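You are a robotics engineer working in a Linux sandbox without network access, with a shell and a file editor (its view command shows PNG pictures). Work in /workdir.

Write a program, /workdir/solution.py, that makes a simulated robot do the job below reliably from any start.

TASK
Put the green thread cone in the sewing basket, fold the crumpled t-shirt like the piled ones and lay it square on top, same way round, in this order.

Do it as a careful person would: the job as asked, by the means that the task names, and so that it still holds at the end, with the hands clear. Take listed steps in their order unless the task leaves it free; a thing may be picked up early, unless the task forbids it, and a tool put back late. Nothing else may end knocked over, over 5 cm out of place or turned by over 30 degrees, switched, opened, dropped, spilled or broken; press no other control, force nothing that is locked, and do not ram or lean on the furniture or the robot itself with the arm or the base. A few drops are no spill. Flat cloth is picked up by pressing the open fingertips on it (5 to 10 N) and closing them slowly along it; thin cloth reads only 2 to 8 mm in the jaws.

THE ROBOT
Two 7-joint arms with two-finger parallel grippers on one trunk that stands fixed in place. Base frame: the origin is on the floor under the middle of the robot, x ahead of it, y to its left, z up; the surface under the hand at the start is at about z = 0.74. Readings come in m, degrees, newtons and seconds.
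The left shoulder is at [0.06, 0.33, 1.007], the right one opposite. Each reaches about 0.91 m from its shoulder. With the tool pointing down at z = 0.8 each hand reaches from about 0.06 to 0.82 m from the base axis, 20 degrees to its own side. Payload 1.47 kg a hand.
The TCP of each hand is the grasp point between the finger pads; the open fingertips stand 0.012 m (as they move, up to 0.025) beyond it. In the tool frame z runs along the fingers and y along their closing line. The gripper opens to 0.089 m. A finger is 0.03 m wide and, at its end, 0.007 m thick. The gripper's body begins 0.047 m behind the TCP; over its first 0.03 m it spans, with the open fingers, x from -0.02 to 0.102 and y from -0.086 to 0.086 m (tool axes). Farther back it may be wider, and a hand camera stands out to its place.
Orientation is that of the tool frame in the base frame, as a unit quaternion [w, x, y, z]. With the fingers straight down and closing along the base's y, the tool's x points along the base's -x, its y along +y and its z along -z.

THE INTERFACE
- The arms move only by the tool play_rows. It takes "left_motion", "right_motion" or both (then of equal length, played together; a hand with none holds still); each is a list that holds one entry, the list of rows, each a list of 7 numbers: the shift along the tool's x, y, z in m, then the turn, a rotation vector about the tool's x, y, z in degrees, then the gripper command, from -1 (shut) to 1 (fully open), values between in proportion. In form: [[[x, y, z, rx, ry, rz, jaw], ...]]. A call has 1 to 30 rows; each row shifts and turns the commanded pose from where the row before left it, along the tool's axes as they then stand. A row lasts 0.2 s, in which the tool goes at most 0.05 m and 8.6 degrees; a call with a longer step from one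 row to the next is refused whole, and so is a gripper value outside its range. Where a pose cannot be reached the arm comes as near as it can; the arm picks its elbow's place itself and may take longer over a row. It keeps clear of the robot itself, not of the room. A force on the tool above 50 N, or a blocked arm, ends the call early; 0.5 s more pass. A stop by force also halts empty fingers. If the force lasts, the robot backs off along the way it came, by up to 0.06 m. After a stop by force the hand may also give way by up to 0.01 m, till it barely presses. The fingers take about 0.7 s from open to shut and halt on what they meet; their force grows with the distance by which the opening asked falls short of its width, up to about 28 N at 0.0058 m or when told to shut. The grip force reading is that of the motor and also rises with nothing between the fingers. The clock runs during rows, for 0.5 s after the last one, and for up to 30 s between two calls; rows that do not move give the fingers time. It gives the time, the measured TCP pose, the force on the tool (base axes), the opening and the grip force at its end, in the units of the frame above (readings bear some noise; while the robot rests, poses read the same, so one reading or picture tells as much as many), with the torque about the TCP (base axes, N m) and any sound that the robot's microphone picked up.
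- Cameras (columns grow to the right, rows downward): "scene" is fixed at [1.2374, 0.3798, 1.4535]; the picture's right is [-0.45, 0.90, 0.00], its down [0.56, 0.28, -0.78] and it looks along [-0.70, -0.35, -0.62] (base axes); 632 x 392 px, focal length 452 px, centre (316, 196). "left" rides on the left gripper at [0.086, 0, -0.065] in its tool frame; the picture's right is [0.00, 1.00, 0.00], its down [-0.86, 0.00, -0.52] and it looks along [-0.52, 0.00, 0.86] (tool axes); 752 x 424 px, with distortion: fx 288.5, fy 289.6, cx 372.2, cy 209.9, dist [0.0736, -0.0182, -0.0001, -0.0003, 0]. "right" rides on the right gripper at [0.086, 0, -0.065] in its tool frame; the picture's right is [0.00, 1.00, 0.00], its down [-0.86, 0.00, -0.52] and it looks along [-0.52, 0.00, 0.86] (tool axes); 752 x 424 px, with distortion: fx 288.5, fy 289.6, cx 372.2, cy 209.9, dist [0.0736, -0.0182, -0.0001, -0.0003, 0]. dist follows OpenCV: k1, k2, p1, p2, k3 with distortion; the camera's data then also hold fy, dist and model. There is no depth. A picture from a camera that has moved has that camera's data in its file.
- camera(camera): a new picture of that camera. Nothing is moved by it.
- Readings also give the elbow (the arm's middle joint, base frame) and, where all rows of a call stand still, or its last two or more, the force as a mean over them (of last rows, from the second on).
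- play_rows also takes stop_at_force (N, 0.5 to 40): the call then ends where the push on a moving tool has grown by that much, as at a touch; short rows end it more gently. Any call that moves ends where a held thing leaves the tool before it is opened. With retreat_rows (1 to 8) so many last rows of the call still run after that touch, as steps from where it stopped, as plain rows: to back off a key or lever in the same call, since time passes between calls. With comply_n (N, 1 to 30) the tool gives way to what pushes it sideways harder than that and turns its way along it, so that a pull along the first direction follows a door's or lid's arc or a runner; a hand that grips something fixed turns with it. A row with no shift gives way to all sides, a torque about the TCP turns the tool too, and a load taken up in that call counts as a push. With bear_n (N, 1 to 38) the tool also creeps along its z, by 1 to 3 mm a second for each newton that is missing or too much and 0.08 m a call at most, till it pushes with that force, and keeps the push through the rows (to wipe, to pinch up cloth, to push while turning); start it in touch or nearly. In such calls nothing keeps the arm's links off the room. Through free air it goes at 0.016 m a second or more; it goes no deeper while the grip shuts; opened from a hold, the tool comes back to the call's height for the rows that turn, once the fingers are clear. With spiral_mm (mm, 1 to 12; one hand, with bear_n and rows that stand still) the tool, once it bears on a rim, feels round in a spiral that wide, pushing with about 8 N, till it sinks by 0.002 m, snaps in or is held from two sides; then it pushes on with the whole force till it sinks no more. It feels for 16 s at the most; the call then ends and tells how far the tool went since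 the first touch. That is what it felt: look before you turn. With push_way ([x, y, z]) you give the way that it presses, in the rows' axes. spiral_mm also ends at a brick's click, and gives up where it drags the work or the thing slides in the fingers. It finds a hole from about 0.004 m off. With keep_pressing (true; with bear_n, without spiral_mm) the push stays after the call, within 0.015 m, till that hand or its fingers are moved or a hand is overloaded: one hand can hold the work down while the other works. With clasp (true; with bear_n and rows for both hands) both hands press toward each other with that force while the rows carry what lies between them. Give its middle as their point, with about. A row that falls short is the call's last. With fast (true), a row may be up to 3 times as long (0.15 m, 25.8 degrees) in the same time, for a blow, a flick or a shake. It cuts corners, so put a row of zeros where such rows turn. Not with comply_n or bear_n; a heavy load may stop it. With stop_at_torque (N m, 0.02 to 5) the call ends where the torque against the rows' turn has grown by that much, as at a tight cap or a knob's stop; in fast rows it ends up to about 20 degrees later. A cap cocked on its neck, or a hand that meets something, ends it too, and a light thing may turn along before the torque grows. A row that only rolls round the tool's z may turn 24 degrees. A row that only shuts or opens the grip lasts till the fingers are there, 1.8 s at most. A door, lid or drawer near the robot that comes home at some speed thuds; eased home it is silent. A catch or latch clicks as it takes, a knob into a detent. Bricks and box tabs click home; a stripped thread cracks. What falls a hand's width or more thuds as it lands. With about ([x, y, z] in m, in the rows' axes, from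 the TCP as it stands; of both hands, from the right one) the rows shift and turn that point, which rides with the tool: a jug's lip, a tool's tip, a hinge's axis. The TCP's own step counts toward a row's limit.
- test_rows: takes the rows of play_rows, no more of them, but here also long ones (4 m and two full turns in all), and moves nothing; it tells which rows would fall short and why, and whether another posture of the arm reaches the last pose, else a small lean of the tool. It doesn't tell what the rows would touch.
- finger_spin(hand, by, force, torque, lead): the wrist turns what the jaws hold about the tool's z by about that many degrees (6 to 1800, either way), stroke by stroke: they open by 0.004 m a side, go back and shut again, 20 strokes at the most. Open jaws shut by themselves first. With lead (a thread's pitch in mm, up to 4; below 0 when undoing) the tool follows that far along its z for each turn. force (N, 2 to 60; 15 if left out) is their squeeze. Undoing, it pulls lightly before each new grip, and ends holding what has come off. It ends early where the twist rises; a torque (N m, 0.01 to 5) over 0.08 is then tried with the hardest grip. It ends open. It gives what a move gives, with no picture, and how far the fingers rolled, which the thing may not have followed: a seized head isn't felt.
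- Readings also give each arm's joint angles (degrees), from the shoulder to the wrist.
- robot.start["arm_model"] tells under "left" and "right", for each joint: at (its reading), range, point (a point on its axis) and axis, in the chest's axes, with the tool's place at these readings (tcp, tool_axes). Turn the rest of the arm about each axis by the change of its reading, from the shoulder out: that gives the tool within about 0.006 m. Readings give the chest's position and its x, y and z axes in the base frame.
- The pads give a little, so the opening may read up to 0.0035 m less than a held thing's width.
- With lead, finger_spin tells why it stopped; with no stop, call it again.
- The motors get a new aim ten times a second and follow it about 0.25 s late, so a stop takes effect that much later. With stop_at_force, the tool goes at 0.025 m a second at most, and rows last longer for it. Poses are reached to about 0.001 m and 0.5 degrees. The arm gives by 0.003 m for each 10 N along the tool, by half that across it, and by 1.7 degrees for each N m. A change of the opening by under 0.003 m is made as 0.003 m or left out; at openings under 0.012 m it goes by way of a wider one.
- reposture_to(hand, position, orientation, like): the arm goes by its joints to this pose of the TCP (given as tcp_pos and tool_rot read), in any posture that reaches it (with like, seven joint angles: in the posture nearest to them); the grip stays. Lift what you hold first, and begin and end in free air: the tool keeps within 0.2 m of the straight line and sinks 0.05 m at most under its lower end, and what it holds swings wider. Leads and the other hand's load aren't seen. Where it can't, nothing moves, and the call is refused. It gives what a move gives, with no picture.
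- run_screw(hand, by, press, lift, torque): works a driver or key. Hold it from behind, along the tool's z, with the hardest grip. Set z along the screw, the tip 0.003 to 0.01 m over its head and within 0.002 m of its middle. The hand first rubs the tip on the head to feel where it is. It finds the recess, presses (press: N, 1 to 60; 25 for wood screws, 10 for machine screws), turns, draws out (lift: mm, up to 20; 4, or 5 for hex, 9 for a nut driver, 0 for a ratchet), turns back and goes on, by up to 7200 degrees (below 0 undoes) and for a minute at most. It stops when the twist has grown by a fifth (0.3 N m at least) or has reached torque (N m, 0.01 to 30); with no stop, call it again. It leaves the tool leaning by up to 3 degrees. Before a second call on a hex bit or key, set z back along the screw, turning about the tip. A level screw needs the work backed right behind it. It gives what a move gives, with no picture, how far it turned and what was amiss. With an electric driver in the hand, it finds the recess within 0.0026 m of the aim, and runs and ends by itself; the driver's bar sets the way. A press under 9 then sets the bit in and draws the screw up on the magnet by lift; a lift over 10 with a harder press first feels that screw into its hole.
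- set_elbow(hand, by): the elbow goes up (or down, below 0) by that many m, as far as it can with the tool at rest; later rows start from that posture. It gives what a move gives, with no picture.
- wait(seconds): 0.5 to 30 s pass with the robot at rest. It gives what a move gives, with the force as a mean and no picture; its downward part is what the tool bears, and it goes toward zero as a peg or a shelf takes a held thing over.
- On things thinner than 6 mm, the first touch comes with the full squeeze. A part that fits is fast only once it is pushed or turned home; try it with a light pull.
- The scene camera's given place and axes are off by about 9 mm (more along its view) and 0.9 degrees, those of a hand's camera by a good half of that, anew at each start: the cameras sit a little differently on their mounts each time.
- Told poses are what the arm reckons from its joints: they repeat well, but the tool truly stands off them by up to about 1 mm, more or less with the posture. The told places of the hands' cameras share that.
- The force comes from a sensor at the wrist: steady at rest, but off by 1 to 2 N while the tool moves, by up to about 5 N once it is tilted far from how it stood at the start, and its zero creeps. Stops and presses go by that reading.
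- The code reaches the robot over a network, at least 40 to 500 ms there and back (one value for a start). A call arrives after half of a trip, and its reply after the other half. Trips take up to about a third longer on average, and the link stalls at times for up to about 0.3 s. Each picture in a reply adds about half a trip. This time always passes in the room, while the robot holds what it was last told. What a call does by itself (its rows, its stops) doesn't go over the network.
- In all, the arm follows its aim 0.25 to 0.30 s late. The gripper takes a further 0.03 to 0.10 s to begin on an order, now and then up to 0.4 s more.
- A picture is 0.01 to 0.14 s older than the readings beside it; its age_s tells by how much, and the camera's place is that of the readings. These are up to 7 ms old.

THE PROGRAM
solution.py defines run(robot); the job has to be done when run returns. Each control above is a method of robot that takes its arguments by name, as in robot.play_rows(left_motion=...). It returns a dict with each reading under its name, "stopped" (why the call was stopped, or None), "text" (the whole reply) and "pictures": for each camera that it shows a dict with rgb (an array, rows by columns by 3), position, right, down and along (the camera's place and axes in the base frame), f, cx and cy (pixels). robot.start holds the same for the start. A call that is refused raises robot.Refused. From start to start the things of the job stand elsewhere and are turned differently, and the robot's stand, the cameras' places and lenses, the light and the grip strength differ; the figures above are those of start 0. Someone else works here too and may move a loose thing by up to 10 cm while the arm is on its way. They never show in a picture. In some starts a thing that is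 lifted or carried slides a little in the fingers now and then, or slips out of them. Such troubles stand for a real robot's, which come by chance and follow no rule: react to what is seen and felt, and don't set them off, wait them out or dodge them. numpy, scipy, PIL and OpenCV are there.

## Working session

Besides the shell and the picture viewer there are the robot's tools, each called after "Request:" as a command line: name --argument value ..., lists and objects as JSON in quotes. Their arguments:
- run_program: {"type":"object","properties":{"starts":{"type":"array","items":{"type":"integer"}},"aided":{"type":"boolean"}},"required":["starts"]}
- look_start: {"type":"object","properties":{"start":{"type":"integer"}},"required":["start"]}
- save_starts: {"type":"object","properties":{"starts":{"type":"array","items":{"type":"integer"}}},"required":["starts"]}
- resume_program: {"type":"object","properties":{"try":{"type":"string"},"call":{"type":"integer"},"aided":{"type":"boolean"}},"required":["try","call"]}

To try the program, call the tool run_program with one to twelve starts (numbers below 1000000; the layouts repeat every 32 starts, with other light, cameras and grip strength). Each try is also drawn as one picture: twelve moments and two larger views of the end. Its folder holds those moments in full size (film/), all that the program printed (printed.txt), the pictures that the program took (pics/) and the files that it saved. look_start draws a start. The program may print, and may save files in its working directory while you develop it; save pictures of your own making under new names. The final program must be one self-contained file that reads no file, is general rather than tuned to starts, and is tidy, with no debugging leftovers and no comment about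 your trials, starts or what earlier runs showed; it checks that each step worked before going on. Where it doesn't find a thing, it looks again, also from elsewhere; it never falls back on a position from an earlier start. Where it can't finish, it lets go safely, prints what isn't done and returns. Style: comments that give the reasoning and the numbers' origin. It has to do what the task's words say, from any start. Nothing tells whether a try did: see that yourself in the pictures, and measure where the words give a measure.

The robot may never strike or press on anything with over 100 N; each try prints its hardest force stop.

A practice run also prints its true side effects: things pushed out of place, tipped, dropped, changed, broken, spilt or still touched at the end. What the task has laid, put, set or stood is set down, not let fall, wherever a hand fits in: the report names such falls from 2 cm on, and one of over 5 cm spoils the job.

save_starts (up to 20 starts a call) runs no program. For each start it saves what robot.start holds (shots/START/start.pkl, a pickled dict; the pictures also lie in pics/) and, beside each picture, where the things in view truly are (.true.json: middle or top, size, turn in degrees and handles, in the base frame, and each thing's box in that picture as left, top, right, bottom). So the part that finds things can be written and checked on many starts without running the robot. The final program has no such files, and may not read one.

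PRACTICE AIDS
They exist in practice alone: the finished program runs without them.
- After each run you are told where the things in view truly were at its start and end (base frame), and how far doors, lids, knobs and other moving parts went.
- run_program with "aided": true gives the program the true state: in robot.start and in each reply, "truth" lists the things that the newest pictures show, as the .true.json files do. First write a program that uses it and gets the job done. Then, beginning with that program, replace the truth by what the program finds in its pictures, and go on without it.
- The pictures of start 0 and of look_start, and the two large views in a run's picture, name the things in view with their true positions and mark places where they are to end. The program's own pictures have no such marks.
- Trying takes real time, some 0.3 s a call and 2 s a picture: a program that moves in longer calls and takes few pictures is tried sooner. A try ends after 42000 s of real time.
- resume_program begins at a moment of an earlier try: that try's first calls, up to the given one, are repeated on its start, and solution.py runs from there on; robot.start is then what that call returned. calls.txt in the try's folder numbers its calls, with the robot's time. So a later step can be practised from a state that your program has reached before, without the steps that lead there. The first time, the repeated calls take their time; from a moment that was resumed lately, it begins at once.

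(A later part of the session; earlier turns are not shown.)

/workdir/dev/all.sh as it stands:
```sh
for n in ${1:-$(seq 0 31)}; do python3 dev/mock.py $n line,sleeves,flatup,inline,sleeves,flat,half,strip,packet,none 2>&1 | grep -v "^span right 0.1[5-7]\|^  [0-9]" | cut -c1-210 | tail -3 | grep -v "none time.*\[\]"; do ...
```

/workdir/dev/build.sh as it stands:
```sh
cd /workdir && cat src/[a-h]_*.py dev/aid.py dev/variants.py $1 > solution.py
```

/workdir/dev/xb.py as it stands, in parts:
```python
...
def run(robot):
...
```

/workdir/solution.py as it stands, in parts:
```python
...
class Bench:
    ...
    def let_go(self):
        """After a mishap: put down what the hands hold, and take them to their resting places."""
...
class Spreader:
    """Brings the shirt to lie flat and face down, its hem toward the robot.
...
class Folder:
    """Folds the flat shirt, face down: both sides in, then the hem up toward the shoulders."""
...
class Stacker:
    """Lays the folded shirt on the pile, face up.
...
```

```bash
cd /workdir; cat src/f_spread.py src/g_fold.py
```

```text
# ------------------------------------------------------- spreading the shirt

# For each kind of hold: how far the shirt hangs under the hands, and how far apart they can get at most.
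HANG = {"corners": (0.37, 0.5), "sleeves": (0.33, 2 * SLEEVE[1]), "hem": (LENGTH, 2 * HEM[1])}


class Hold:
    """Two corners to lift the shirt by."""

    def __init__(self, kind, corners, left_first=None, sleeve=None):
        self.kind, self.corners = kind, corners
        self.left_first = left_first      # whether the first corner is meant for the left hand; None: either
        self.sleeve = sleeve              # the corner that is taken to be a sleeve's tip


class Spreader:
    """Brings the shirt to lie flat and face down, its hem toward the robot.

    Hung from any two points and trailed on to the table, it shows true corners on its free side. From those it
    gets to the sleeves' tips; hung from them it shows its hem, and hung from that it falls flat."""

    def __init__(self, bench):
        self.bench, self.arms = bench, bench.arms
        self.history = []                 # the kinds of hold so far
        self.sleeve = None                # where a sleeve's tip was last let go

    def drag_out(self, corners, level=None):
        """Hang the shirt from one corner, so that it comes undone, and trail it across the table."""
        bench, arms = self.bench, self.arms
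        options = [(30 * rank + cost, hand, grip) for rank, corner in enumerate(corners) for hand in HANDS
                   for cost, grip in bench.grips(hand, corner.held, corner.inward, 0.04, level, slack=90)]
        if not options:
            raise Trouble("no corner of the shirt is within reach")
        _, hand, grip = min(options, key=lambda option: option[0])
        side = SIDE[hand]
        bench.go_alone(hand, bench.raised(hand, grip))
        if not bench.pinch({hand: grip}):
            raise Trouble("the hand missed the cloth")
        x, y, yaw = bench.hem_line() + 0.12, bench.centre[1], 180.0 + 20 * side
        # The shirt is 0.5 m at its longest.
        path = [changed(arms.at[hand], z=arms.at[hand][Z] + 0.15),
                pose((x, y - 0.14 * side), bench.table + 0.52, yaw, (20, -25 * side)),
                pose((x, y + 0.15 * side), bench.table + 0.07, yaw, (5, -15 * side)),
                pose((x, y + 0.2 * side), bench.table + 0.025, yaw, (0, -10 * side))]
        arms.move(**{hand: [within_reach(hand, s) for s in path]})
        bench.release(hand)
        self.sleeve = None

    def corner_pairs(self, cloth):
        """Holds for a shirt whose shape is not yet to be made out: they work toward the sleeves' tips."""
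        a, b, apex = cloth.extremes()
        a, b = sorted((a, b), key=lambda corner: corner.share - 0.5 * dist(corner.xy, apex.xy))
        if self.history[-1:] != ["corners"]:
            return [Hold("corners", pair) for pair in ((a, b), (apex, a), (apex, b))]
        # Now a and b are the corners just let go. Together they would only give the same again,
        # and a notch in the taut edge between them is no armpit.
        tips = [tip for notch, tip in cloth.sleeves() if abs((notch - a.xy) @ perp(unit(b.xy - a.xy))) > 0.055]
        known = [end for end in (a, b) if self.sleeve is not None and dist(end.xy, self.sleeve) < 0.08]
        known += [tip for tip in tips if min(dist(tip.xy, end.xy) for end in (a, b)) < 0.04]
        found = [Hold("corners", (tip, end), sleeve=tip) for tip in tips if tip not in known
                 for end in known + sorted((a, b), key=lambda end: -dist(end.xy, tip.xy))]
        found += [Hold("corners", (end, apex), sleeve=end) for end in known]
        return found + [Hold("corners", (apex, end)) for end in (a, b)]

    def holds(self, cloth, fit):
        """Ways to lift the shirt, the most promising first."""
        face_up = fit.face_up()
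        # Laid face down with its hem near, the shirt has its left side (+1) in the left hand.
        left_first = None if face_up is None else not face_up
        found = []
        # A pinch keeps its bend when the cloth turns over under it, so the hem is only taken where it lies near.
        if fit.shows_hem() and abs(fit.frame.angle) < 60:
            found.append(Hold("hem", [fit.hem_corner(side) for side in (1, -1)], True))
        if fit.shows_sleeves():
            sleeves = Hold("sleeves", [fit.sleeve_tip(side) for side in (1, -1)], left_first)
            found.insert(0 if face_up or self.history[-1:] == ["hem"] else len(found), sleeves)
        if self.history[-3:] != ["corners"] * 3:
            found += [hold for hold in self.corner_pairs(cloth) if dist(*(c.xy for c in hold.corners)) > 0.22]
        return [hold for hold in found if None not in hold.corners]

    def grips_for(self, kind, left, right):
        bench, line = self.bench, unit(left.xy - right.xy)
        if line[1] < -0.25:               # the arms would cross
            return None
        options = {}
        for hand, corner in (("left", left), ("right", right)):
            if kind == "hem":
                # Closing along the hem wraps the side seam, and so holds both front and back.
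                grips = bench.grips(hand, corner.xy - 0.014 * SIDE[hand] * line - 0.002 * perp(line), line, 0.045, slack=30)
            else:
                grips = bench.grips(hand, corner.held, corner.inward, 0.04, slack=90)
            # The hands will turn with the line between them till that lies square to the robot.
            options[hand] = sorted(((cost + 0.4 * max(0.0, abs(s[YAW] - wrap(heading(line) - 90.0) - 180.0) - 60),
                                     [s, bench.raised(hand, s)]) for cost, s in grips),
                                   key=lambda option: option[0])
        return bench.best_pair(options)

    def take(self, hold):
        """Pinch both corners. Returns whether the first is in the left hand; None if they are out of reach."""
        options = []
        for first in (True, False):
            pair = self.grips_for(hold.kind, *(hold.corners if first else hold.corners[::-1]))
            if pair:
                options.append((hold.left_first not in (None, first), *pair, first))
        if not options:
            return None
        _, _, paths, first = min(options, key=lambda option: option[:2])
        if not self.bench.pinch({hand: path[0] for hand, path in paths.items()}):
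            raise Trouble("a hand missed the cloth")
        return first

    def lift(self):
        """Raise both hands off the table; returns half their distance and their yaws for a square lay."""
        bench, at = self.bench, self.arms.at
        line = at["left"][:3] - at["right"][:3]
        angle, half = wrap(heading(line) - 90.0), max(0.46 * np.linalg.norm(line), 0.09)
        yaws = {hand: at[hand][YAW] - angle for hand in HANDS}
        top = max(bench.table + 0.13, *(at[hand][Z] for hand in HANDS))
        stations = [{hand: within_reach(hand, changed(at[hand], xy=at[hand][XY] - 0.04 * SIDE[hand] * line[:2], z=top))
                     for hand in HANDS}]
        if abs(angle) > 45:
            # With one hand behind the other, they come side by side before they go higher.
            stations.append(bench.pair(at["right"][XY] + line[:2] / 2, 0.16, half, yaws, 0, 35 * np.sign(angle)))
        bench.through(*stations, step=0.035)
        return half, yaws

    def lay(self, kind):
        """Hang the shirt between the hands, draw it taut, and trail it on to the table.

        Held by the hem it is trailed toward the robot, else away from it: either way the hem comes to lie near."""
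        bench, arms, (drop, widest) = self.bench, self.arms, HANG[kind]
        half, yaws = self.lift()
        if kind == "hem":
            frame, first, last, lean = bench.folding_place(), drop + 0.04, 0.012, 15
            while any(far_out(h, frame.place((first, SIDE[h] * half)), bench.table + drop + 0.02) for h in HANDS):
                first -= 0.01
        else:
            frame, first, last, lean = Frame((bench.hem_line(), bench.centre[1]), 0.0), 0.01, drop + 0.025, 0

        def stage(share, height):
            return bench.pair(frame.place((first + share * (last - first), 0)), height, half, yaws, lean, frame.angle)

        high = stage(0.0, drop + 0.025)
        bench.through(stage(0.3, drop), high)
        # Slack cloth pulls with under 1 N; taut, the force rises at once.
        bench.through({h: changed(s, xy=frame.place((first, SIDE[h] * max(widest / 2, half)))) for h, s in high.items()},
                      step=0.005, touch=2.5)
        if not all(arms.holds(hand) for hand in HANDS):
            raise Trouble("the shirt slipped out of a hand")
        half = dist(arms.at["left"][XY], arms.at["right"][XY]) / 2 - 0.004
        bench.through(stage(0.45, 0.55 * drop), stage(0.9, 0.045), stage(1.0, 0.016), step=0.035)
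        bench.release(*HANDS)

    def change_hands(self):
        """Turn the shirt about: put the corners down one behind the other, and take each with the other hand."""
        bench = self.bench
        half, yaws = self.lift()
        near = bench.hem_line() + 0.03
        half = min(half, (0.72 - near) / 2)              # either hand can pinch as far out as x = 0.72 m
        side = -1.0 if bench.centre[1] > 0 else 1.0      # they go to the side nearer to the robot's middle
        end = np.array([near + half, bench.centre[1] + 0.12 * side])
        start = end - (0, 0.24 * side)
        angle = 84.0 * side
        bench.through(bench.pair(start, 0.28, half, yaws, 0, angle / 2), bench.pair(start, 0.25, half, yaws, 0, angle),
                      bench.pair(end, 0.02, half, yaws, 0, angle))
        put = {hand: self.arms.at[hand][XY].copy() for hand in HANDS}
        bench.release(*HANDS)
        cloth = bench.look_at_cloth()
        corners = [cloth.corner(put[hand] - start, put[hand], 0.06) for hand in ("right", "left")]
        if None in corners or self.take(Hold("sleeves", corners, True)) is None:
            raise Trouble("the shirt could not be taken the other way round")

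    def is_flat(self, fit):
        """Face down, both sides straight, at its full length and with both sleeves out."""
        local = fit.frame.local(fit.cloth.points)
        tips = [fit.sleeve_tip(side) for side in (1, -1)]
        # A sleeve's true tip is sharp; where it is tucked under, the outline is round or the corner lies too low.
        sleeves_out = all(tip and tip.share < 0.41 and abs(fit.frame.local(tip.xy)[1]) > 0.175
                          and fit.frame.local(tip.xy)[0] > local[:, 0].max() - 0.15 for tip in tips)
        return (fit.face_up() is False and abs(fit.frame.angle) < 35 and np.ptp(local[:, 0]) > LENGTH - 0.035
                and min(fit.side_share(side, 0.04, 0.2) for side in (1, -1)) > 0.7 and sleeves_out)

    def step(self, cloth, fit):
        """Lift the shirt once and lay it down again; returns the kind of hold."""
        a, b, apex = cloth.extremes()
        if dist(a.xy, b.xy) < 0.28:
            self.drag_out(cloth.sharpest())
            return "drag"
        for hold in self.holds(cloth, fit):
            left_first = self.take(hold)
            if left_first is not None:
                if hold.kind == "sleeves" and hold.left_first not in (None, left_first):
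                    self.change_hands()
                self.lay(hold.kind)
                self.sleeve = hold.sleeve and self.arms.at["left" if left_first else "right"][XY]
                return hold.kind
        self.drag_out([tip for _, tip in cloth.sleeves()[:1]] + cloth.sharpest())
        return "drag"

    def run(self):
        bench = self.bench
        for _ in range(20):
            try:
                cloth = bench.look_at_cloth()
                fit = Fit(cloth)
                if self.is_flat(fit):
                    return fit
                self.history.append(self.step(cloth, fit))
            except Trouble:
                self.history.append("mishap")
                bench.let_go()
        raise Trouble("the shirt could not be spread out")


# ------------------------------------------------------------------- folding

NARROWER, LONGER, CROSS_LEAN = 0.016, 0.02, 25


class Folder:
    """Folds the flat shirt, face down: both sides in, then the hem up toward the shoulders."""

    def __init__(self, bench, fit):
        self.bench, self.arms, self.fit = bench, bench.arms, fit
        self.half = (bench.pile.width - NARROWER) / 2

    def arcs(self, hand, start, goal, crease, inward, height, pull=0.0):
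        """Paths, with their costs, that pinch an edge at start and carry it over a crease to the goal."""
        bench, options = self.bench, []
        before, after = (crease - start) @ inward, (goal - crease) @ inward
        aside = (goal - start) - ((goal - start) @ inward) * inward
        for cost, (opened, shut) in bench.edge_grips(hand, start, inward, 0.04, 30):
            drawn = changed(shut, xy=shut[XY] - pull * inward, z=shut[Z] + 0.004)
            for lean in (25, 0):
                # On the way up the flap is at its full length, which draws out any pleat. The arc is a little
                # flat, so that the shirt is not dragged; leaning over with it, the fingers lay the edge flatter.
                path = [drawn] + [changed(shut, xy=drawn[XY] + min(1.0, 3 * k) * aside
                                          + inward * (before - after * np.cos(np.pi * k)),
                                          z=shut[Z] + 0.85 * after * np.sin(np.pi * k) + height * k,
                                          lean=shut[LEAN] - lean * k * inward) for k in np.linspace(0, 1, 7)[1:]]
                # Let go, the pinched edge stands up; the finger behind it strokes it down.
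                path += [changed(path[-1], gap=0.02), changed(path[-1], xy=path[-1][XY] + 0.02 * inward, gap=0.02)]
                path = [within_reach(hand, s) for s in path]
                if all(reachable(hand, s) and yaw_strain(hand, s) < 135 and bench.clear(s) for s in path):
                    options.append((cost + 25 - lean, [opened, shut] + path))
        return sorted(options, key=lambda option: option[0])

    def fold(self, plans):
        """Make a fold with both hands, by the cheapest of the plans. Returns False if they didn't get hold."""
        bench, arms = self.bench, self.arms
        plans = [plan for plan in map(bench.best_pair, plans) if plan]
        if not plans:
            raise Trouble("an edge of the shirt is out of reach")
        paths = min(plans, key=lambda plan: plan[0])[1]
        if not bench.pinch_edge(paths):
            return False
        arms.move(step=0.022, **{h: path[2:-2] for h, path in paths.items()})
        if not all(arms.holds(hand) for hand in HANDS):
            raise Trouble("the shirt slipped out of a hand")
        arms.move(step=0.01, **{h: [path[-2], path[-2], path[-1]] for h, path in paths.items()})
        bench.release(*HANDS)
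        return True

    def look(self):
        self.fit = Fit(self.bench.look_at_cloth(self.fit.frame.place((LENGTH / 2, 0)), 0.6), self.fit.frame)

    def fold_side(self, side, half, bite):
        """Fold one side in, by its hem corner and its sleeve, at a crease so far from the middle."""
        fit = self.fit
        local = fit.frame.local(fit.cloth.points)
        # The hem may be rumpled from the last hold, so lengths count from the collar.
        frame = Frame(fit.frame.place((local[abs(local[:, 1]) < 0.09, 0].max() - LENGTH, 0)), fit.frame.angle)
        inward, crease = -side * frame.left, frame.place((0, side * half))
        hem, tip = fit.hem_corner(side), fit.sleeve_tip(side)
        if hem is None or tip is None:
            raise Trouble("a side of the shirt is in disorder")
        up, across = frame.local(hem.xy) * (1, side) + (0.018, 0.003 - bite)
        corner = (frame.place((up, side * across)), frame.place((up, side * (2 * half - HEM[1] + bite))), crease, inward, 0.011)

        def sleeve(hand):
            # Close beside pile or basket there is no room for a finger outside the tip; it is then taken farther in.
            return sorted(((cost + 1500 * more, path) for more in (0.0, 0.015, 0.03) for cost, path in self.arcs(
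                hand, tip.xy + (bite + more) * tip.inward,
                frame.place((SLEEVE[0] - 0.003, side * (2 * half - SLEEVE[1] + bite + more + 0.005))),
                crease, inward, 0.018)), key=lambda option: option[0])

        return self.fold([{hand: sleeve(hand), OTHER[hand]: self.arcs(OTHER[hand], *corner)} for hand in HANDS])

    def fold_across(self, strip, bite):
        """Fold the hem up. Returns the frame of what is left, from the crease on; None if the hands got no hold."""
        frame, crease = strip.frame, strip.length - self.bench.pile.length - LONGER
        # Far out the hands would lie too flat, so the shirt is first drawn nearer, its hem over the table's edge if need be.
        farthest = max(dist(frame.place((2 * crease, SIDE[h] * 0.06)), SHOULDER[h][:2]) for h in HANDS)
        pull = np.clip(farthest - 0.7, 0.0, min(0.13, frame.origin[0] - 0.27))
        across = strip.width / 2 - 0.026
        if self.fold([{h: self.arcs(h, frame.place((bite, SIDE[h] * across)), frame.place((2 * crease - bite, SIDE[h] * across)),
                                    frame.place((crease, 0)), frame.up, 0.024, pull) for h in HANDS}]):
            return Frame(frame.place((crease - pull, 0)), frame.angle)
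        return None

    def run(self):
        """Returns the folded shirt as a band."""
        bench, half, bites = self.bench, self.half, (0.022, 0.028, 0.034)
        for side in (1, -1):
            for bite in bites:
                folded = self.fold_side(side, half, bite)
                self.look()
                if folded:
                    break
            edge = self.fit.side_edge(side, 0.02, 0.36)
            if len(edge) < 40 or np.percentile(abs(edge - half), 90) > 0.022:
                raise Trouble("a side fold did not come out straight")
            # What the first crease is off is partly made up for by the second; a crease's roll adds 0.004 m.
            half = self.half - np.clip(np.median(edge) - 0.004 - self.half, -0.006, 0.006)
        for bite in bites:
            strip = Band(self.fit.cloth, self.fit.frame)
            if abs(strip.width - 2 * self.half - 0.008) > 0.018 or strip.bulge > 0.015:
                raise Trouble("the side folds are not square")
            frame = self.fold_across(strip, bite)
            if frame:
                return bench.look_at_packet(frame)
            self.look()
        raise Trouble("the hands got no hold of the hem")
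```

```bash
cd /workdir; cat src/h_stack.py; cat dev/aid.py dev/variants.py
```

```text
# -------------------------------------------------------------------- piling

BITE, END_LEAN, BEYOND, NEARER = 0.022, 45, 0.0, 0.008


def swung(frame, shift, turn, share=1.0):
    """A frame part of the way along the circular arc that shifts and turns it by so much."""
    half = np.radians(turn) / 2
    length = np.sin(share * half) / np.sin(half) if abs(turn) > 0.1 else share
    return Frame(frame.origin + length * Frame((0, 0), turn * (share - 1) / 2).turned(shift), frame.angle + share * turn)


class Stacker:
    """Lays the folded shirt on the pile, face up.

    That takes both hands, for in one it hangs in pleats. Where the left arm does not reach the pile, the pile
    is slid nearer first and back to its place afterwards."""

    def __init__(self, bench):
        self.bench, self.arms = bench, bench.arms
        self.home = None                  # the pile's own place, while it is away from it

    def see_pile(self):
        bench = self.bench
        if not any(bench.see_pile(bench.look("right", bench.pile.centre, distance)) for distance in (0.45, 0.6, 0.7)):
            raise Trouble("the pile is not to be seen")

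    # ---- sliding the pile

    def push_path(self, goal):
        """Hand poses that push the pile toward a frame, and the frame that they take it to.

        Two fingertips side by side steer it like a barrow, as long as the line of the push runs between them."""
        bench, pile = self.bench, self.bench.pile
        start, shift = pile.frame, goal.origin - pile.centre
        length = np.linalg.norm(shift)
        turn = np.clip(wrap(goal.angle - start.angle), -180 * length, 180 * length)
        way = heading(shift) - turn / 2 - start.angle
        for face in sorted((0, 90, 180, 270), key=lambda face: abs(wrap(way - face)))[:2]:
            slant = np.clip(wrap(way - face), -25, 25)       # within the fingers' friction
            push = direction(start.angle + face + slant + turn / 2)
            push *= push @ shift
            depth = (pile.width if face % 180 else pile.length) / 2
            # To turn it, the push has to pass its middle by its radius of gyration (0.08 m) squared over the arc's radius.
            aside = -depth * np.tan(np.radians(slant)) - 0.08 ** 2 * np.radians(turn) / max(length, 0.01)

            def at(share, off, height):
                frame = swung(start, push, turn, share)
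                frame = Frame(frame.origin, frame.angle + face)
                xy = frame.place((-depth - 0.016 - off, np.clip(aside, -0.04, 0.04)))
                plain = 180.0 + heading(pile.centre - SHOULDER["right"][:2])
                yaw = plain + wrap(start.angle + face - plain) + share * turn
                s = within_reach("right", pose(xy, bench.table + height, yaw, 15 * frame.up, 0.075))
                return changed(s, z=s[Z] + finger_drop(s) - 0.002)

            path = [at(0, 0.025, 0.1), at(0, 0.025, 0.0), *(at(k, 0, 0.0) for k in np.linspace(0, 1, 7)),
                    at(1, 0.02, 0.003), at(1, 0.03, 0.12)]
            if (np.linalg.norm(push) > 0.01 and all(0.19 < span("right", s) < 0.635 and yaw_strain("right", s) < 155 for s in path)
                    and max(finger_drop(s) for s in path[1:-1]) < 0.022
                    and min(s[LEAN] @ direction(s[YAW]) for s in path[1:-1]) > 0):
                return path, swung(start, push, turn)
        return None, start

    def slide(self, goal):
        bench, arms = self.bench, self.arms
        path, end = self.push_path(goal)
        if path is None:
            raise Trouble("the pile can't be pushed that way")
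        bench.go_alone("right", path[0])
        arms.move(step=0.02, right=[changed(path[1], z=path[1][Z] + 0.06)])
        if arms.move(touch=6.0, right=[path[1]]) and arms.at["right"][Z] > path[1][Z] + 0.012:
            raise Trouble("the fingers met something beside the pile")
        arms.move(step=0.012, turn=3.0, right=path[2:-2])
        bench.pile = bench.pile.moved(end)
        arms.move(step=0.025, right=path[-2:])

    def awkwardness(self, frame):
        """By how much the left arm has to stretch to a pile's far end, and the right one is cramped at its near end."""
        return (4.0 * max(0.0, dist(frame.place((0.09, 0.06)), SHOULDER["left"][:2]) - 0.81)
                + 1.5 * max(0.0, 0.4 - dist(frame.place((-0.09, -0.06)), SHOULDER["right"][:2])))

    def places(self):
        """Where the pile and, beside it, the folded shirt had best lie."""
        bench, pile, options = self.bench, self.bench.pile, []
        x = max(bench.edge + 0.14, 0.46)

        def beside(outline):
            """The y of an outline's points abreast of the shirt."""
            points = sampled(outline, 0.02)[0]
            return points[abs(points[:, 0] - x) < 0.16, 1]

        basket = beside(bench.basket).min(initial=0.4)
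        for length, slant, bend in itertools.product(np.arange(0.0, 0.35, 0.02), range(-20, 21, 10), range(-150, 151, 50)):
            turn = bend * length
            frame = swung(pile.frame, length * direction(pile.frame.angle + 90 + slant + turn / 2), turn)
            outline = pile.moved(frame).outline
            # The shirt is 0.19 m wide, and the hands need 0.06 m on either side of it.
            low, high = beside(outline).max(initial=-0.4) + 0.155, basket - 0.155
            y = np.clip(0.0, low, high) if low < high else (low + high) / 2
            cost = (self.awkwardness(frame) + 0.06 * (length > 0) + 0.5 * length + 0.0007 * (abs(slant) + abs(turn))
                    + 0.0007 * abs(frame.angle) + 4 * max(0.0, low - high) + 0.5 * abs(y))
            if length == 0 or outline[:, 0].min() > bench.edge + 0.01:
                options.append((cost, length, frame, np.array([x, y])))
        return next((frame, spot) for _, length, frame, spot in sorted(options, key=lambda option: option[0])
                    if length == 0 or self.push_path(frame)[0])

    def see_stack(self):
        """The picture of the pile with the shirt on it as a map, and their outline in that."""
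        bench = self.bench
        rgb = bench.look("right", bench.pile.centre, 0.45).map(bench.pile_top + 0.012)
        found = patches(rgb, YELLOW, 0.02)
        if not found:
            raise Trouble("the pile is not to be seen")
        return rgb, min(found, key=lambda outline: dist(middle(outline), bench.pile.centre))

    def put_back(self):
        """Slide the pile back to where it was found."""
        bench = self.bench
        for _ in range(4):
            if self.home is None or (dist(bench.pile.centre, self.home.origin) < 0.022
                                     and abs(wrap(bench.pile.frame.angle - self.home.angle)) < 15):
                self.home = None
                return
            # How the shirt lies on the pile is measured first; from it the pile's place is known afterwards.
            before = self.stack_frame()
            on_pile = bench.pile.frame.local(before.origin), before.angle - bench.pile.frame.angle
            self.slide(self.home)
            after = self.stack_frame()
            angle = after.angle - on_pile[1]
            bench.pile = bench.pile.moved(Frame(after.origin - Frame((0, 0), angle).turned(on_pile[0]), angle))
        raise Trouble("the pile is not back in its place")

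    def stack_frame(self):
        centre, way, _, _ = box_around(self.see_stack()[1])
        angle = self.bench.pile.frame.angle
        return Frame(centre, angle + wrap(4 * (heading(way) - angle)) / 4)

    # ---- the shirt

    def spin(self, packet, spot):
        """Turn the folded shirt about on the table, under two fingertips, so that its crease faces away."""
        bench, arms = self.bench, self.arms
        turn = wrap(-packet.frame.angle) + 180.0
        centre = packet.frame.place((packet.length / 2 - 0.01, 0))
        s = within_reach("right", pose(centre, bench.table + 0.07, 180.0, gap=OPEN))
        s[YAW] += azimuth("right", s) - turn / 2
        bench.go_alone("right", s)
        arms.move(right=[changed(s, z=bench.table + 0.025)])
        if not arms.move(touch=4.0, right=[changed(s, z=bench.table - 0.02)]):
            raise Trouble("the fingers did not meet the folded shirt")
        s = arms.at["right"]
        goal = spot + (0.01, 0.0)
        arms.move(turn=6.0, step=0.02, right=[changed(s, yaw=s[YAW] + turn, xy=goal, lean=(0, 0))])
        arms.move(right=[changed(arms.at["right"], z=bench.table + 0.1)])
        return Frame(spot + (packet.length / 2, 0), 180.0)

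    def take(self, packet):
        """Pinch the crease near both its ends. Returns how far in; None if the hands got no hold."""
        bench = self.bench
        plan = bench.best_pair({h: bench.edge_grips(h, packet.frame.place((BITE, -SIDE[h] * (packet.width / 2 - 0.024))),
                                                    packet.frame.up, 0.05, 15) for h in HANDS})
        if plan is None:
            raise Trouble("the folded shirt is out of reach")
        return bench.pinch_edge(plan[1])

    def lay(self, packet):
        """Lift the shirt by its crease, and trail it on to the pile from the far end to the near one."""
        bench, arms, pile = self.bench, self.arms, self.bench.pile
        half, angle = dist(arms.at["left"][XY], arms.at["right"][XY]) / 2, wrap(packet.frame.angle + 180.0)
        yaws = {hand: arms.at[hand][YAW] - angle for hand in HANDS}
        drop, top = packet.length - BITE, bench.pile_top - bench.table

        def over_table(along, height):
            return bench.pair(packet.frame.place((BITE + along, 0)), height, half, yaws, 0, angle)

        def over_pile(along, height, lean):
            xy = pile.frame.place((along + BITE - NEARER - packet.length / 2, 0))
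            return bench.pair(xy, top + height, half, yaws, lean, pile.frame.angle)

        bench.through(over_table(0.02, 0.07), over_table(0.1, 0.16), over_table(0.12, top + drop + 0.025),
                      over_pile(drop + BEYOND, drop + 0.025, 10), step=0.03)
        if not all(arms.holds(hand) for hand in HANDS):
            raise Trouble("the shirt slipped out of a hand")
        bench.through(over_pile(drop + BEYOND - 0.005, drop, 15), over_pile(drop / 2, drop / 2 + 0.015, 35),
                      over_pile(0.025, 0.035, END_LEAN), over_pile(0, 0.02, END_LEAN), step=0.02)
        bench.release(*HANDS)

    def lies_well(self):
        """The print is where the pile's was and the same way round, and no cloth is over 0.025 m beyond its edges."""
        pile = self.bench.pile
        rgb, outline = self.see_stack()
        dot = mark_on(rgb, outline, RED, 15)
        beyond = (abs(pile.frame.local(outline)) - (pile.length / 2, pile.width / 2)).max()
        return (dot is not None and dist(dot, pile.dot) < 0.03 and beyond < 0.025
                and unit(dot - words_on(rgb, outline)) @ pile.frame.up > 0.9)

    def run(self, packet):
        bench = self.bench
        self.see_pile()
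        place, spot = self.places()
        frame = self.spin(packet, spot)
        if dist(place.origin, bench.pile.centre) > 0.01:
            self.home = bench.pile.frame
            self.slide(place)
        self.see_pile()
        for _ in range(3):
            packet = bench.look_at_packet(frame)
            if self.take(packet):
                self.lay(packet)
                if not self.lies_well():
                    raise Trouble("the shirt does not lie square on the pile")
                return self.put_back()
        raise Trouble("the hands got no hold of the folded shirt")


def run(robot):
    bench = Bench(robot)
    try:
        bench.survey()
        ConeJob(bench).run()
        Stacker(bench).run(Folder(bench, Spreader(bench).run()).run())
    except Trouble as trouble:
        print("Not done:", trouble)
    bench.let_go()


# ---- development only
import pickle, time, sys
STARTS = {0: [0.4229, 0.1881, 1.0064], 1: [0.4008, 0.2316, 1.0875], 2: [0.4634, 0.3403, 1.0649], 3: [0.429, 0.1727, 1.0275], 4: [0.4471, 0.1191, 1.02], 5: [0.4415, 0.1383, 1.0484], 6: [0.3639, 0.1447, 1.1001], 7: [0.4097, 0.2157, 1.0776], 8: [0.3759, 0.2706, 1.0668], 9: [0.4031, 0.2278, 1.0805], 10: [0.4786, 0.3463, 1.0396], 11: [0.4926, 0.4005, 1.0634], 12: [0.4458, 0.1242, 1.0285], 13: [0.395, 0.2418, 1.1045], 14: [0.4441, 0.1297, 0.9952], 15: [0.4159, 0.2031, 1.0649], 16: [0.4027, 0.2282, 1.038], 17: [0.4164, 0.2017, 1.0438], 18: [0.446, 0.1243, 0.9993], 19: [0.5328, 0.0913, 1.0197], 20: [0.4339, 0.1612, 1.0258], 21: [0.4484, 0.1149, 1.0575], 22: [0.4597, 0.053, 1.0097], 23: [0.4797, 0.3523, 1.0806], 24: [0.3678, 0.1334, 1.0809], 25: [0.4547, 0.0861, 1.0265], 26: [0.5057, 0.4333, 1.0519], 27: [0.4327, 0.3914, 1.0019], 28: [0.4342, 0.1582, 1.0634], 29: [0.3712, 0.2766, 1.0846],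 30: [0.3953, 0.3588, 1.061], 31: [0.458, 0.4666, 1.1038]}
def which(robot):
    return min(STARTS, key=lambda s: np.linalg.norm(np.array(STARTS[s]) - robot.start['left_tcp_pos']))
_log = open('log.txt', 'a')
def log(*a):
    print(*a, file=_log, flush=True)
class Spy:
    def __init__(self, robot):
        self.r = robot; self.start = robot.start; self.Refused = robot.Refused; self.truth = robot.start.get('truth'); self.n = 0; self.k = 0
    def __getattr__(self, name):
        f = getattr(self.r, name)
        def call(**k):
            t0 = time.time(); self.n += 1
            try:
                r = f(**k)
            except self.r.Refused as e:
                log(self.n, name, 'REFUSED', e); raise
            if r.get('truth'): self.truth = r['truth']
            fr = sys._getframe(1)
            while fr.f_code.co_name in ('move', 'picture', 'feasible', 'reset', 'view', 'go', 'look', 'through', 'look_at_cloth', 'see_stack', '<dictcomp>', '<listcomp>', '<genexpr>'): fr = fr.f_back
            tag = '%d %s %s:%d' % (self.n, name[:4], fr.f_code.co_name, fr.f_lineno)
            if name == 'test_rows':
                'short' in r['text'] and log(tag, r['text'][:300].replace('\n', ' | '))
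            elif name == 'camera':
                self.k += 1
                fn = '%03d_%s' % (self.n, fr.f_code.co_name)
                pickle.dump((r['pictures'][k['camera']], self.truth, {a: b for a, b in r.items() if a != 'pictures'}, state()), open(fn + '.pkl', 'wb'))
                log(tag, k['camera'], [(t['own_corners'], t['neck'], t['lies_open']) for t in self.truth or [] if t['name'] == 'yellow t-shirt'])
            else:
                hs = [h for h in HANDS if h + '_motion' in k or k.get('hand') == h]
                log(tag, 't=%.1f r=%.0f' % (r['time'], time.time() - t0), *['%s%s F%s w%.4f j%s' % (h[0], np.round(r[h + '_tcp_pos'], 3), np.round(r[h + '_force'], 1), r[h + '_gripper_width'], np.round(r[h + '_joint angles']).astype(int)) for h in hs],
                    *['\n   !! ' + l[:200] for l in r['text'].splitlines() if 'out of reach' in l or 'stopped' in l or 'sound' in l or 'heard' in l])
            return r
        return call
    def thing(self, name):
        return [t for t in self.truth if t['name'] == name]
    def corners(self):
        return np.array(self.thing('yellow t-shirt')[0]['own_corners'])

BENCH = []
def state():
    if not BENCH: return None
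    d = {k: v for k, v in BENCH[0].__dict__.items() if k != 'arms'}
    if d['pile']: p = d['pile']; d['pile'] = dict(centre=p.centre, up=p.frame.up, length=p.length, width=p.width, dot=p.dot, outline=p.outline)
    d['at'] = dict(BENCH[0].arms.at)
    return d
def _trouble(self, *a):
    Exception.__init__(self, *a); f = sys._getframe(1)
    f.f_back.f_code.co_name in ('arcs', '<listcomp>') and 'arcs' in (f.f_back.f_code.co_name, f.f_back.f_back.f_code.co_name) or log('   TROUBLE', *a, f.f_code.co_name, f.f_back.f_code.co_name, f.f_back.f_back.f_code.co_name)
Trouble.__init__ = _trouble
def _wrap(cls, name, after):
    f = getattr(cls, name)
    def g(self, *a, **k):
        r = f(self, *a, **k); after(self, r, *a, **k); return r
    setattr(cls, name, g)
_wrap(Bench, '__init__', lambda s, r, *a: BENCH.append(s))
_wrap(Bench, 'survey', lambda s, r: log('   SURVEY', {k: (np.round(v, 4).tolist() if not isinstance(v, dict) else {a: np.round(b, 4).tolist() for a, b in v.items()}) for k, v in state().items() if k != 'at'}))
_wrap(Fit, '__init__', lambda s, r, c, *a: log('   FIT score %.2f hem %d sleeves %d area %.3f angle %.0f face_up %s' % (s.score(s.frame), s.shows_hem(), s.shows_sleeves(), area(c.outline), wrap(s.frame.angle), s.face_up()), s.frame.origin.round(3)))
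_wrap(Band, '__init__', lambda s, r, *a: log('   BAND', s.frame.origin.round(3), '%.1f length %.3f width %.3f bulge %.3f' % (s.frame.angle, s.length, s.width, s.bulge)))
_wrap(Fit, 'side_edge', lambda s, r, *a: log('   EDGE', a[0], len(r), len(r) and np.percentile(r, [0, 10, 50, 90, 100]).round(3)))
_wrap(Stacker, 'places', lambda s, r: log('   PLACES', s.bench.pile.centre.round(3), round(s.bench.pile.frame.angle), '->', r[0].origin.round(3), round(r[0].angle), r[1].round(3), 'awk %.2f' % s.awkwardness(r[0])))
_wrap(Stacker, 'slide', lambda s, r, g: log('   SLID', s.bench.pile.centre.round(3), round(s.bench.pile.frame.angle), 'goal', g.origin.round(3), round(g.angle)))
_wrap(Stacker, 'stack_frame', lambda s, r: log('   STACK', r.origin.round(3), round(r.angle)))
_wrap(Stacker, 'lies_well', lambda s, r: log('   WELL', r))
_wrap(Bench, 'see_pile', lambda s, r, v: r and log('   PILE', s.pile.centre.round(3), '%.1f %.3f %.3f' % (s.pile.frame.angle, s.pile.length, s.pile.width)))
_wrap(Bench, 'best_pair', lambda s, r, o: log('   PAIR', [len(v) for v in o.values()], r and (round(r[0]), [(p[0][3:6].round().tolist(), p[-1][3:6].round().tolist()) for p in r[1].values()])))
_wrap(Spreader, 'take', lambda s, r, h: log('   TAKE', h.kind, r, [c.xy.round(3) for c in h.corners]))
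_run = run
def run(robot):
    n = which(robot); globals().update(VARIANTS.get(n, {})); log('start', n, VARIANTS.get(n))
    _run(Spy(robot))
VARIANTS = {}
```

```bash
cd /workdir; sh dev/build.sh; (time sh dev/all.sh "$(seq 0 15)" > /tmp/m1.txt) 2>/tmp/t1 & (sh dev/all.sh "$(seq 16 31)" > /tmp/m2.txt); wait; cat /tmp/m1.txt /tmp/m2.txt /tmp/t1
```

```text
Not done: the pile is not to be seen
0 edge 0.34 y0 -0.05 ([0.39, 0.01], -10.0) packet time 301 calls 362 ['the pile is not to be seen see_pile run run']
arms -0.002 release lay
arms -0.002 go go_alone
arms 0.006 release lay
arms 0.005 release lay
Not done: the pile is not to be seen
22 edge 0.29 y0 -0.18 ([0.34, -0.09], -5.0) packet time 297 calls 355 ['the pile is not to be seen see_pile run run']
Not done: the pile is not to be seen
24 edge 0.38 y0 -0.08 ([0.43, -0.01], -10.0) packet time 300 calls 292 ['the pile is not to be seen see_pile run run']
arms 0.004 release lay
arms 0.004 go go_alone
table right [5.60000e-01 1.81000e-01 7.42000e-01 5.05400e+00 5.43200e+00 1.83516e+02
 8.90000e-02] spin
arms 0.006 release lay

real	1m58.071s
user	1m50.723s
sys	0m5.496s
```

```bash
cd /workdir; cat dev/mock.py
```

```text
# crude stand-in for the robot: flat painted world, scripted shirt states
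import sys,pickle,os,numpy as np,cv2
os.makedirs('/tmp/mock',exist_ok=True)
src=open('/workdir/solution.py').read(); os.chdir('/tmp/mock'); open('log.txt','w')
G={'__name__':'s'}; exec(compile(src,'solution.py','exec'),G); globals().update({k:v for k,v in G.items() if k[0]!='_'})
n=int(sys.argv[1]); st=pickle.load(open(f'/workdir/shots/{n}/start.pkl','rb')); Lay=pickle.load(open('/workdir/dev/layouts.pkl','rb'))[n]
script=sys.argv[2].split(',') if len(sys.argv)>2 else ['line','diag','sleeves','flatup','inline','sleeves','flat','half','strip','packet','none']
class Mock:
    class Refused(Exception): pass
    def __init__(s):
        s.start=st; s.p={h:np.array(st[h+'_tcp_pos'],float) for h in HANDS}; s.R={h:Rotation.from_quat(np.roll(st[h+'_tool_rot'],-1)).as_matrix() for h in HANDS}
        s.w={h:0.089 for h in HANDS}; s.t=0; s.cone=Lay['cone'].copy(); s.has=None; s.shape='heap'; s.k=0; s.shut={h:False for h in HANDS}; s.maxspan=0; s.mingap=1
    def reply(s,**k):
        d=dict(time=s.t,stopped=None,text='',pictures={})
        for h in HANDS:
            d.update({h+'_tcp_pos':s.p[h].tolist(),h+'_tool_rot':np.roll(Rotation.from_matrix(s.R[h]).as_quat(),1).tolist(),h+'_force':[0,0,0],h+'_gripper_width':max(s.w[h],0.04 if s.has==h else 0.003),h+'_joint angles':[0]*7})
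        d.update(k); return d
    def test_rows(s,**k): return dict(text='every row is in reach')
    def reposture_to(s,hand,position,orientation,like):
        s.p[hand]=np.array(position); s.R[hand]=Rotation.from_quat(np.roll(orientation,-1)).as_matrix(); s.t+=3; return s.reply()
    def play_rows(s,stop_at_force=None,**k):
        if stop_at_force==4.0: return s.reply(stopped='as much as was asked') if not s.play_rows(1e-9,**{a:[[[x*0.5 for x in r[:6]]+r[6:] for r in v[0]]] for a,v in k.items()}) is None else 0
        both=any(s.shut[h] and s.has!=h for h in HANDS)
        for key,rows in k.items():
            h=key[:-7]; assert 1<=len(rows[0])<=30
            for r in rows[0]:
                assert np.linalg.norm(r[:3])<=0.05 and np.linalg.norm(r[3:6])<=8.6,r
                s.p[h]=s.p[h]+s.R[h]@r[:3]; s.R[h]=s.R[h]@Rotation.from_rotvec(np.radians(r[3:6])).as_matrix(); s.w[h]=(r[6]+1)/2*0.089
                q=Arms.measured(type('A',(),dict(reading=s.reply()))(),h,s.w[h]); sp=span(h,q)
                if sp>0.645 or sp<0.17: print('span',h,round(sp,3),q.round(2),sys._getframe(3).f_code.co_name)
                if hand_points(q)[:,2].min()<0.737 and not stop_at_force: print('table',h,q.round(3),sys._getframe(3).f_code.co_name)
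                if s.w[h]<1e-6 and not s.shut[h]:
                    s.shut[h]=True
                    if dist(s.p[h][:2],s.cone)<0.03: s.has=h
                if s.w[h]>0.01 and s.shut[h]:
                    s.shut[h]=False
                    if s.has==h: s.has=None; s.cone=s.p[h][:2].copy()
        s.t+=0.2*len(rows[0])+0.6
        q=[arm_balls(h,Arms.measured(type('A',(),dict(reading=s.reply()))(),h,s.w[h])) for h in HANDS]
        if gap_between(*q)<0.008: print('arms',round(gap_between(*q),3),sys._getframe(3).f_code.co_name,sys._getframe(4).f_code.co_name)
        if both and not any(s.shut.values()) and s.k<len(script): s.shape=script[s.k]; s.k+=1; s.put={h:s.p[h][:2].copy() for h in HANDS}
        return s.reply()
    def camera(s,camera):
        if camera=='scene': return s.reply(pictures={'scene':st['pictures']['scene']})
        b=G['BENCH'][0]; Y=(205,150,35); pic=dict(st['pictures'][camera]); R=s.R[camera]
        pic.update(position=s.p[camera]+R@CAMERA,right=R@[0,1,0],down=R@unit([-.86,0,-.52]),along=R@unit([-.52,0,.86]))
        v=View(pic); im=np.full((424,752,3),90,np.uint8)
        def poly(P,z,c):
            P=sampled(np.array(P),0.01)[0]; px=v.pixels(np.c_[P,np.full(len(P),z)]); px=px[px[:,0]>-999]
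            if len(px)>2: cv2.fillPoly(im,[np.round(px*8).astype(np.int32)],c,shift=3)
        def disc(c,r): return [c+r*direction(a) for a in range(0,360,20)]
        e=Lay['edge']; im[:]=(210,200,180); poly([(e-0.4,-1),(e,-1),(e,1),(e-0.4,1)],0.74,(90,90,90))
        poly(rectangle(Lay['basket'],direction(Lay['byaw']),.14,.18),0.79,(30,110,190)); u=direction(np.clip(Lay['pyaw'],-35,35))
        pc=Lay['pile']
        if s.shape in('packet','none'): pc,u=b.pile.centre,b.pile.frame.up
        poly(rectangle(pc,u,.225,.185),0.782,Y); poly(disc(pc-0.015*u,0.012),0.782,(220,60,40)); poly(rectangle(pc-0.075*u,u,0.01,0.08),0.782,(150,140,50))
        f=Frame((b.hem_line(),b.centre[1]),0)
        if s.shape in('flat','flatup','half','strip','packet'):
            if not hasattr(s,'spot'): s.spot=b.folding_place()
            f=s.spot
        hold=[h for h in HANDS if s.shut[h] and s.has!=h]
        if hold and s.shape=='heap':
            p=s.p[hold[0]][:2]; poly(rectangle(p-(0,0.17*SIDE[hold[0]]),direction(90),0.34,0.06),0.745,Y)
        elif s.shape=='heap': poly(rectangle(Lay['heap'],direction(20),0.19,0.17),0.745,Y)
        elif s.shape=='line': poly(rectangle(np.array([b.hem_line()+0.12,b.centre[1]]),direction(90),0.4,0.08),0.745,Y)
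        elif s.shape=='none': pass
        elif s.shape=='packet': poly(rectangle(PK[0].place((0.115,0)),PK[0].up,0.23,0.178),0.752,Y)
        elif s.shape in('half','strip'):
            poly(f.place([(max(u,0.205) if s.shape=='packet' else u,np.clip(v,-1 if s.shape=='half' else -0.088,0.088)) for u,v in sampled(PATTERN,0.005)[0]]),0.745,Y)
        elif s.shape=='diag':
            g=Frame(f.origin+(0.08,-0.15),55); poly(g.place([p for p in PATTERN if not (p[0]==0 and p[1]>0)]),0.745,Y); poly(disc(g.place(FLOWER),0.012),0.745,(220,60,40))
        elif s.shape=='sleeves': poly(Frame(f.origin+(0.02,0),0).place([p for p in PATTERN if p[0]<0.39]),0.745,Y)
        elif s.shape=='inline':
            a,c=s.put['left'],s.put['right']; d=np.array([0,np.sign(b.centre[1]-a[1])*0.2]); poly([a,c,(a+c)/2+d],0.745,Y)
        else:
            poly(f.place(PATTERN),0.745,Y)
            if s.shape=='flatup': poly(disc(f.place(FLOWER),0.012),0.745,(220,60,40))
        if not s.has: poly(disc(s.cone,0.022),0.775,(20,90,40))
        pic['rgb']=im; return dict(pictures={camera:pic})
PK=[None]; _l=Bench.look_at_packet
def lp(b,f): PK[0]=f; return _l(b,f)
Bench.look_at_packet=lp
m=Mock(); G['run'](m); print(n,'edge %.2f y0 %.2f'%(G['BENCH'][0].edge,G['BENCH'][0].centre[1]),hasattr(m,'spot') and (m.spot.origin.round(2).tolist(),m.spot.angle),m.shape,'time %.0f'%m.t,'calls',len(open('log.txt').readlines()),[l.strip()[:90] for l in open('log.txt') if 'TROUBLE' in l or 'TAKE' in l or 'PAIR' in l][:32] if len(sys.argv)>3 else [l.strip()[8:90] for l in open('log.txt') if 'TROUBLE' in l][:4])
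```

```bash
cd /workdir; cat dev/xb.py; ls dev/x; cat > dev/x/x20.py <<'E'
def experiment(bench, key):
    Stacker(bench).run(Folder(bench, Spreader(bench).run()).run())
    bench.let_go()
E
python3 dev/xb.py dev/x/x20.py 012_start3:172; tail -30 solution.py | cut -c1-200
```

```text
# usage: xb.py expfile try:call ... : builds solution.py = src + aid + saved bench states + experiment
import sys,glob,pickle,re,numpy as np
np.set_printoptions(legacy='1.25') if hasattr(np,'exceptions') and int(np.__version__[0])>1 else None
def lit(v):
    if isinstance(v,dict): return '{'+','.join('%r:%s'%(k,lit(x)) for k,x in v.items())+'}'
    if isinstance(v,np.ndarray): return 'np.array(%r)'%v.round(5).tolist()
    return repr(float(v)) if v is not None else 'None'
states=[]
for a in sys.argv[2:]:
    t,c=a.split(':'); f=glob.glob('runs/%s/%03d_*.pkl'%(t,int(c)))[0]; st=pickle.load(open(f,'rb'))[3]
    calls=open('runs/%s/calls.txt'%t).read().splitlines()
    states.append('%r:%s'%(a,lit({k:v for k,v in st.items() if k in('fix','table','pile_level','pile','basket','edge','centre','at')})))
src=''.join(open(f).read() for f in sorted(glob.glob('src/[a-h]_*.py')))+open('dev/aid.py').read()
src+='\nSTATES={'+',\n'.join(states)+'}\n'+'''
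def run(robot):
    spy=Spy(robot)
    first=spy.wait(seconds=0.5); spy.start=first
    key=min(STATES,key=lambda k:sum(dist(tcp(STATES[k]['at'][h]),first[h+'_tcp_pos']) for h in HANDS)); st=STATES[key]
    log('resumed',key)
    bench=Bench(spy)
    for k,v in st.items():
        if k=='pile': bench.pile=Pile(Frame(v['centre'],heading(v['up'])),v['length'],v['width'],v['dot'])
        elif k=='at': bench.arms.at=dict(v)
        else: setattr(bench,k,v)
    try: experiment(bench,key)
    except Trouble as t: print('Not done:',t)
'''+open(sys.argv[1]).read()
open('solution.py','w').write(src)
lib.py
lib2.py
x1.py
x2.py
x3.py
x4.py
x5.py
x6.py
_wrap(Fit, 'side_edge', lambda s, r, *a: log('   EDGE', a[0], len(r), len(r) and np.percentile(r, [0, 10, 50, 90, 100]).round(3)))
_wrap(Stacker, 'places', lambda s, r: log('   PLACES', s.bench.pile.centre.round(3), round(s.bench.pile.frame.angle), '->', r[0].origin.round(3), round(r[0].angle), r[1].round(3), 'awk %.2f' % s.awkwa
_wrap(Stacker, 'slide', lambda s, r, g: log('   SLID', s.bench.pile.centre.round(3), round(s.bench.pile.frame.angle), 'goal', g.origin.round(3), round(g.angle)))
_wrap(Stacker, 'stack_frame', lambda s, r: log('   STACK', r.origin.round(3), round(r.angle)))
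_wrap(Stacker, 'lies_well', lambda s, r: log('   WELL', r))
_wrap(Bench, 'see_pile', lambda s, r, v: r and log('   PILE', s.pile.centre.round(3), '%.1f %.3f %.3f' % (s.pile.frame.angle, s.pile.length, s.pile.width)))
_wrap(Bench, 'best_pair', lambda s, r, o: log('   PAIR', [len(v) for v in o.values()], r and (round(r[0]), [(p[0][3:6].round().tolist(), p[-1][3:6].round().tolist()) for p in r[1].values()])))
_wrap(Spreader, 'take', lambda s, r, h: log('   TAKE', h.kind, r, [c.xy.round(3) for c in h.corners]))
_run = run
def run(robot):
    n = which(robot); globals().update(VARIANTS.get(n, {})); log('start', n, VARIANTS.get(n))
    _run(Spy(robot))

STATES={'012_start3:172':{'fix':{'left':np.array([0.0, 0.0, 0.0, 0.0, 0.0, 0.0]),'right':np.array([-0.00226, -0.00016, 0.00378, -0.00917, 0.00558, -0.00067])},'table':0.74,'pile_level':0.7752837713632

def run(robot):
    spy=Spy(robot)
    first=spy.wait(seconds=0.5); spy.start=first
    key=min(STATES,key=lambda k:sum(dist(tcp(STATES[k]['at'][h]),first[h+'_tcp_pos']) for h in HANDS)); st=STATES[key]
    log('resumed',key)
    bench=Bench(spy)
    for k,v in st.items():
        if k=='pile': bench.pile=Pile(Frame(v['centre'],heading(v['up'])),v['length'],v['width'],v['dot'])
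        elif k=='at': bench.arms.at=dict(v)
        else: setattr(bench,k,v)
    try: experiment(bench,key)
    except Trouble as t: print('Not done:',t)
def experiment(bench, key):
    Stacker(bench).run(Folder(bench, Spreader(bench).run()).run())
    bench.let_go()
```

Request:
resume_program --try "012_start3" --call 172 --aided true

```text
start 3: the program ran to its end; ended at 386 s after 38 calls; force stops 0; side effects: none; picture: runs/019_start3/film.png
truly, at the start (base frame, m): green thread cone middle [0.373, -0.266, 0.783], turned 61.0 degrees; tee basket top [0.499, 0.402, 0.744], turned -120.0 degrees; yellow t-shirt middle [0.598, -0.012, 0.764], its own corners (two of the hem, then the upper outer ends) [[0.586, 0.017, 0.741], [0.577, -0.007, 0.741], [0.628, -0.057, 0.741], [0.515, -0.007, 0.747]], the middle of its top edge [0.658, -0.003, 0.75], 23% lying open; sewing basket middle [0.499, 0.402, 0.765], turned -120.0 degrees
truly, at the end (base frame, m): green thread cone middle [0.496, 0.407, 0.787], turned 136.0 degrees; tee basket top [0.5, 0.402, 0.744], turned -120.0 degrees; yellow t-shirt middle [0.599, 0.015, 0.75], its own corners (two of the hem, then the upper outer ends) [[0.395, 0.004, 0.763], [0.396, 0.039, 0.768], [0.679, -0.029, 0.765], [0.683, 0.067, 0.765]], the middle of its top edge [0.782, 0.009, 0.742], 46% lying open; sewing basket middle [0.5, 0.402, 0.765], turned -120.0 degrees
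Not done: a side fold did not come out straight
```

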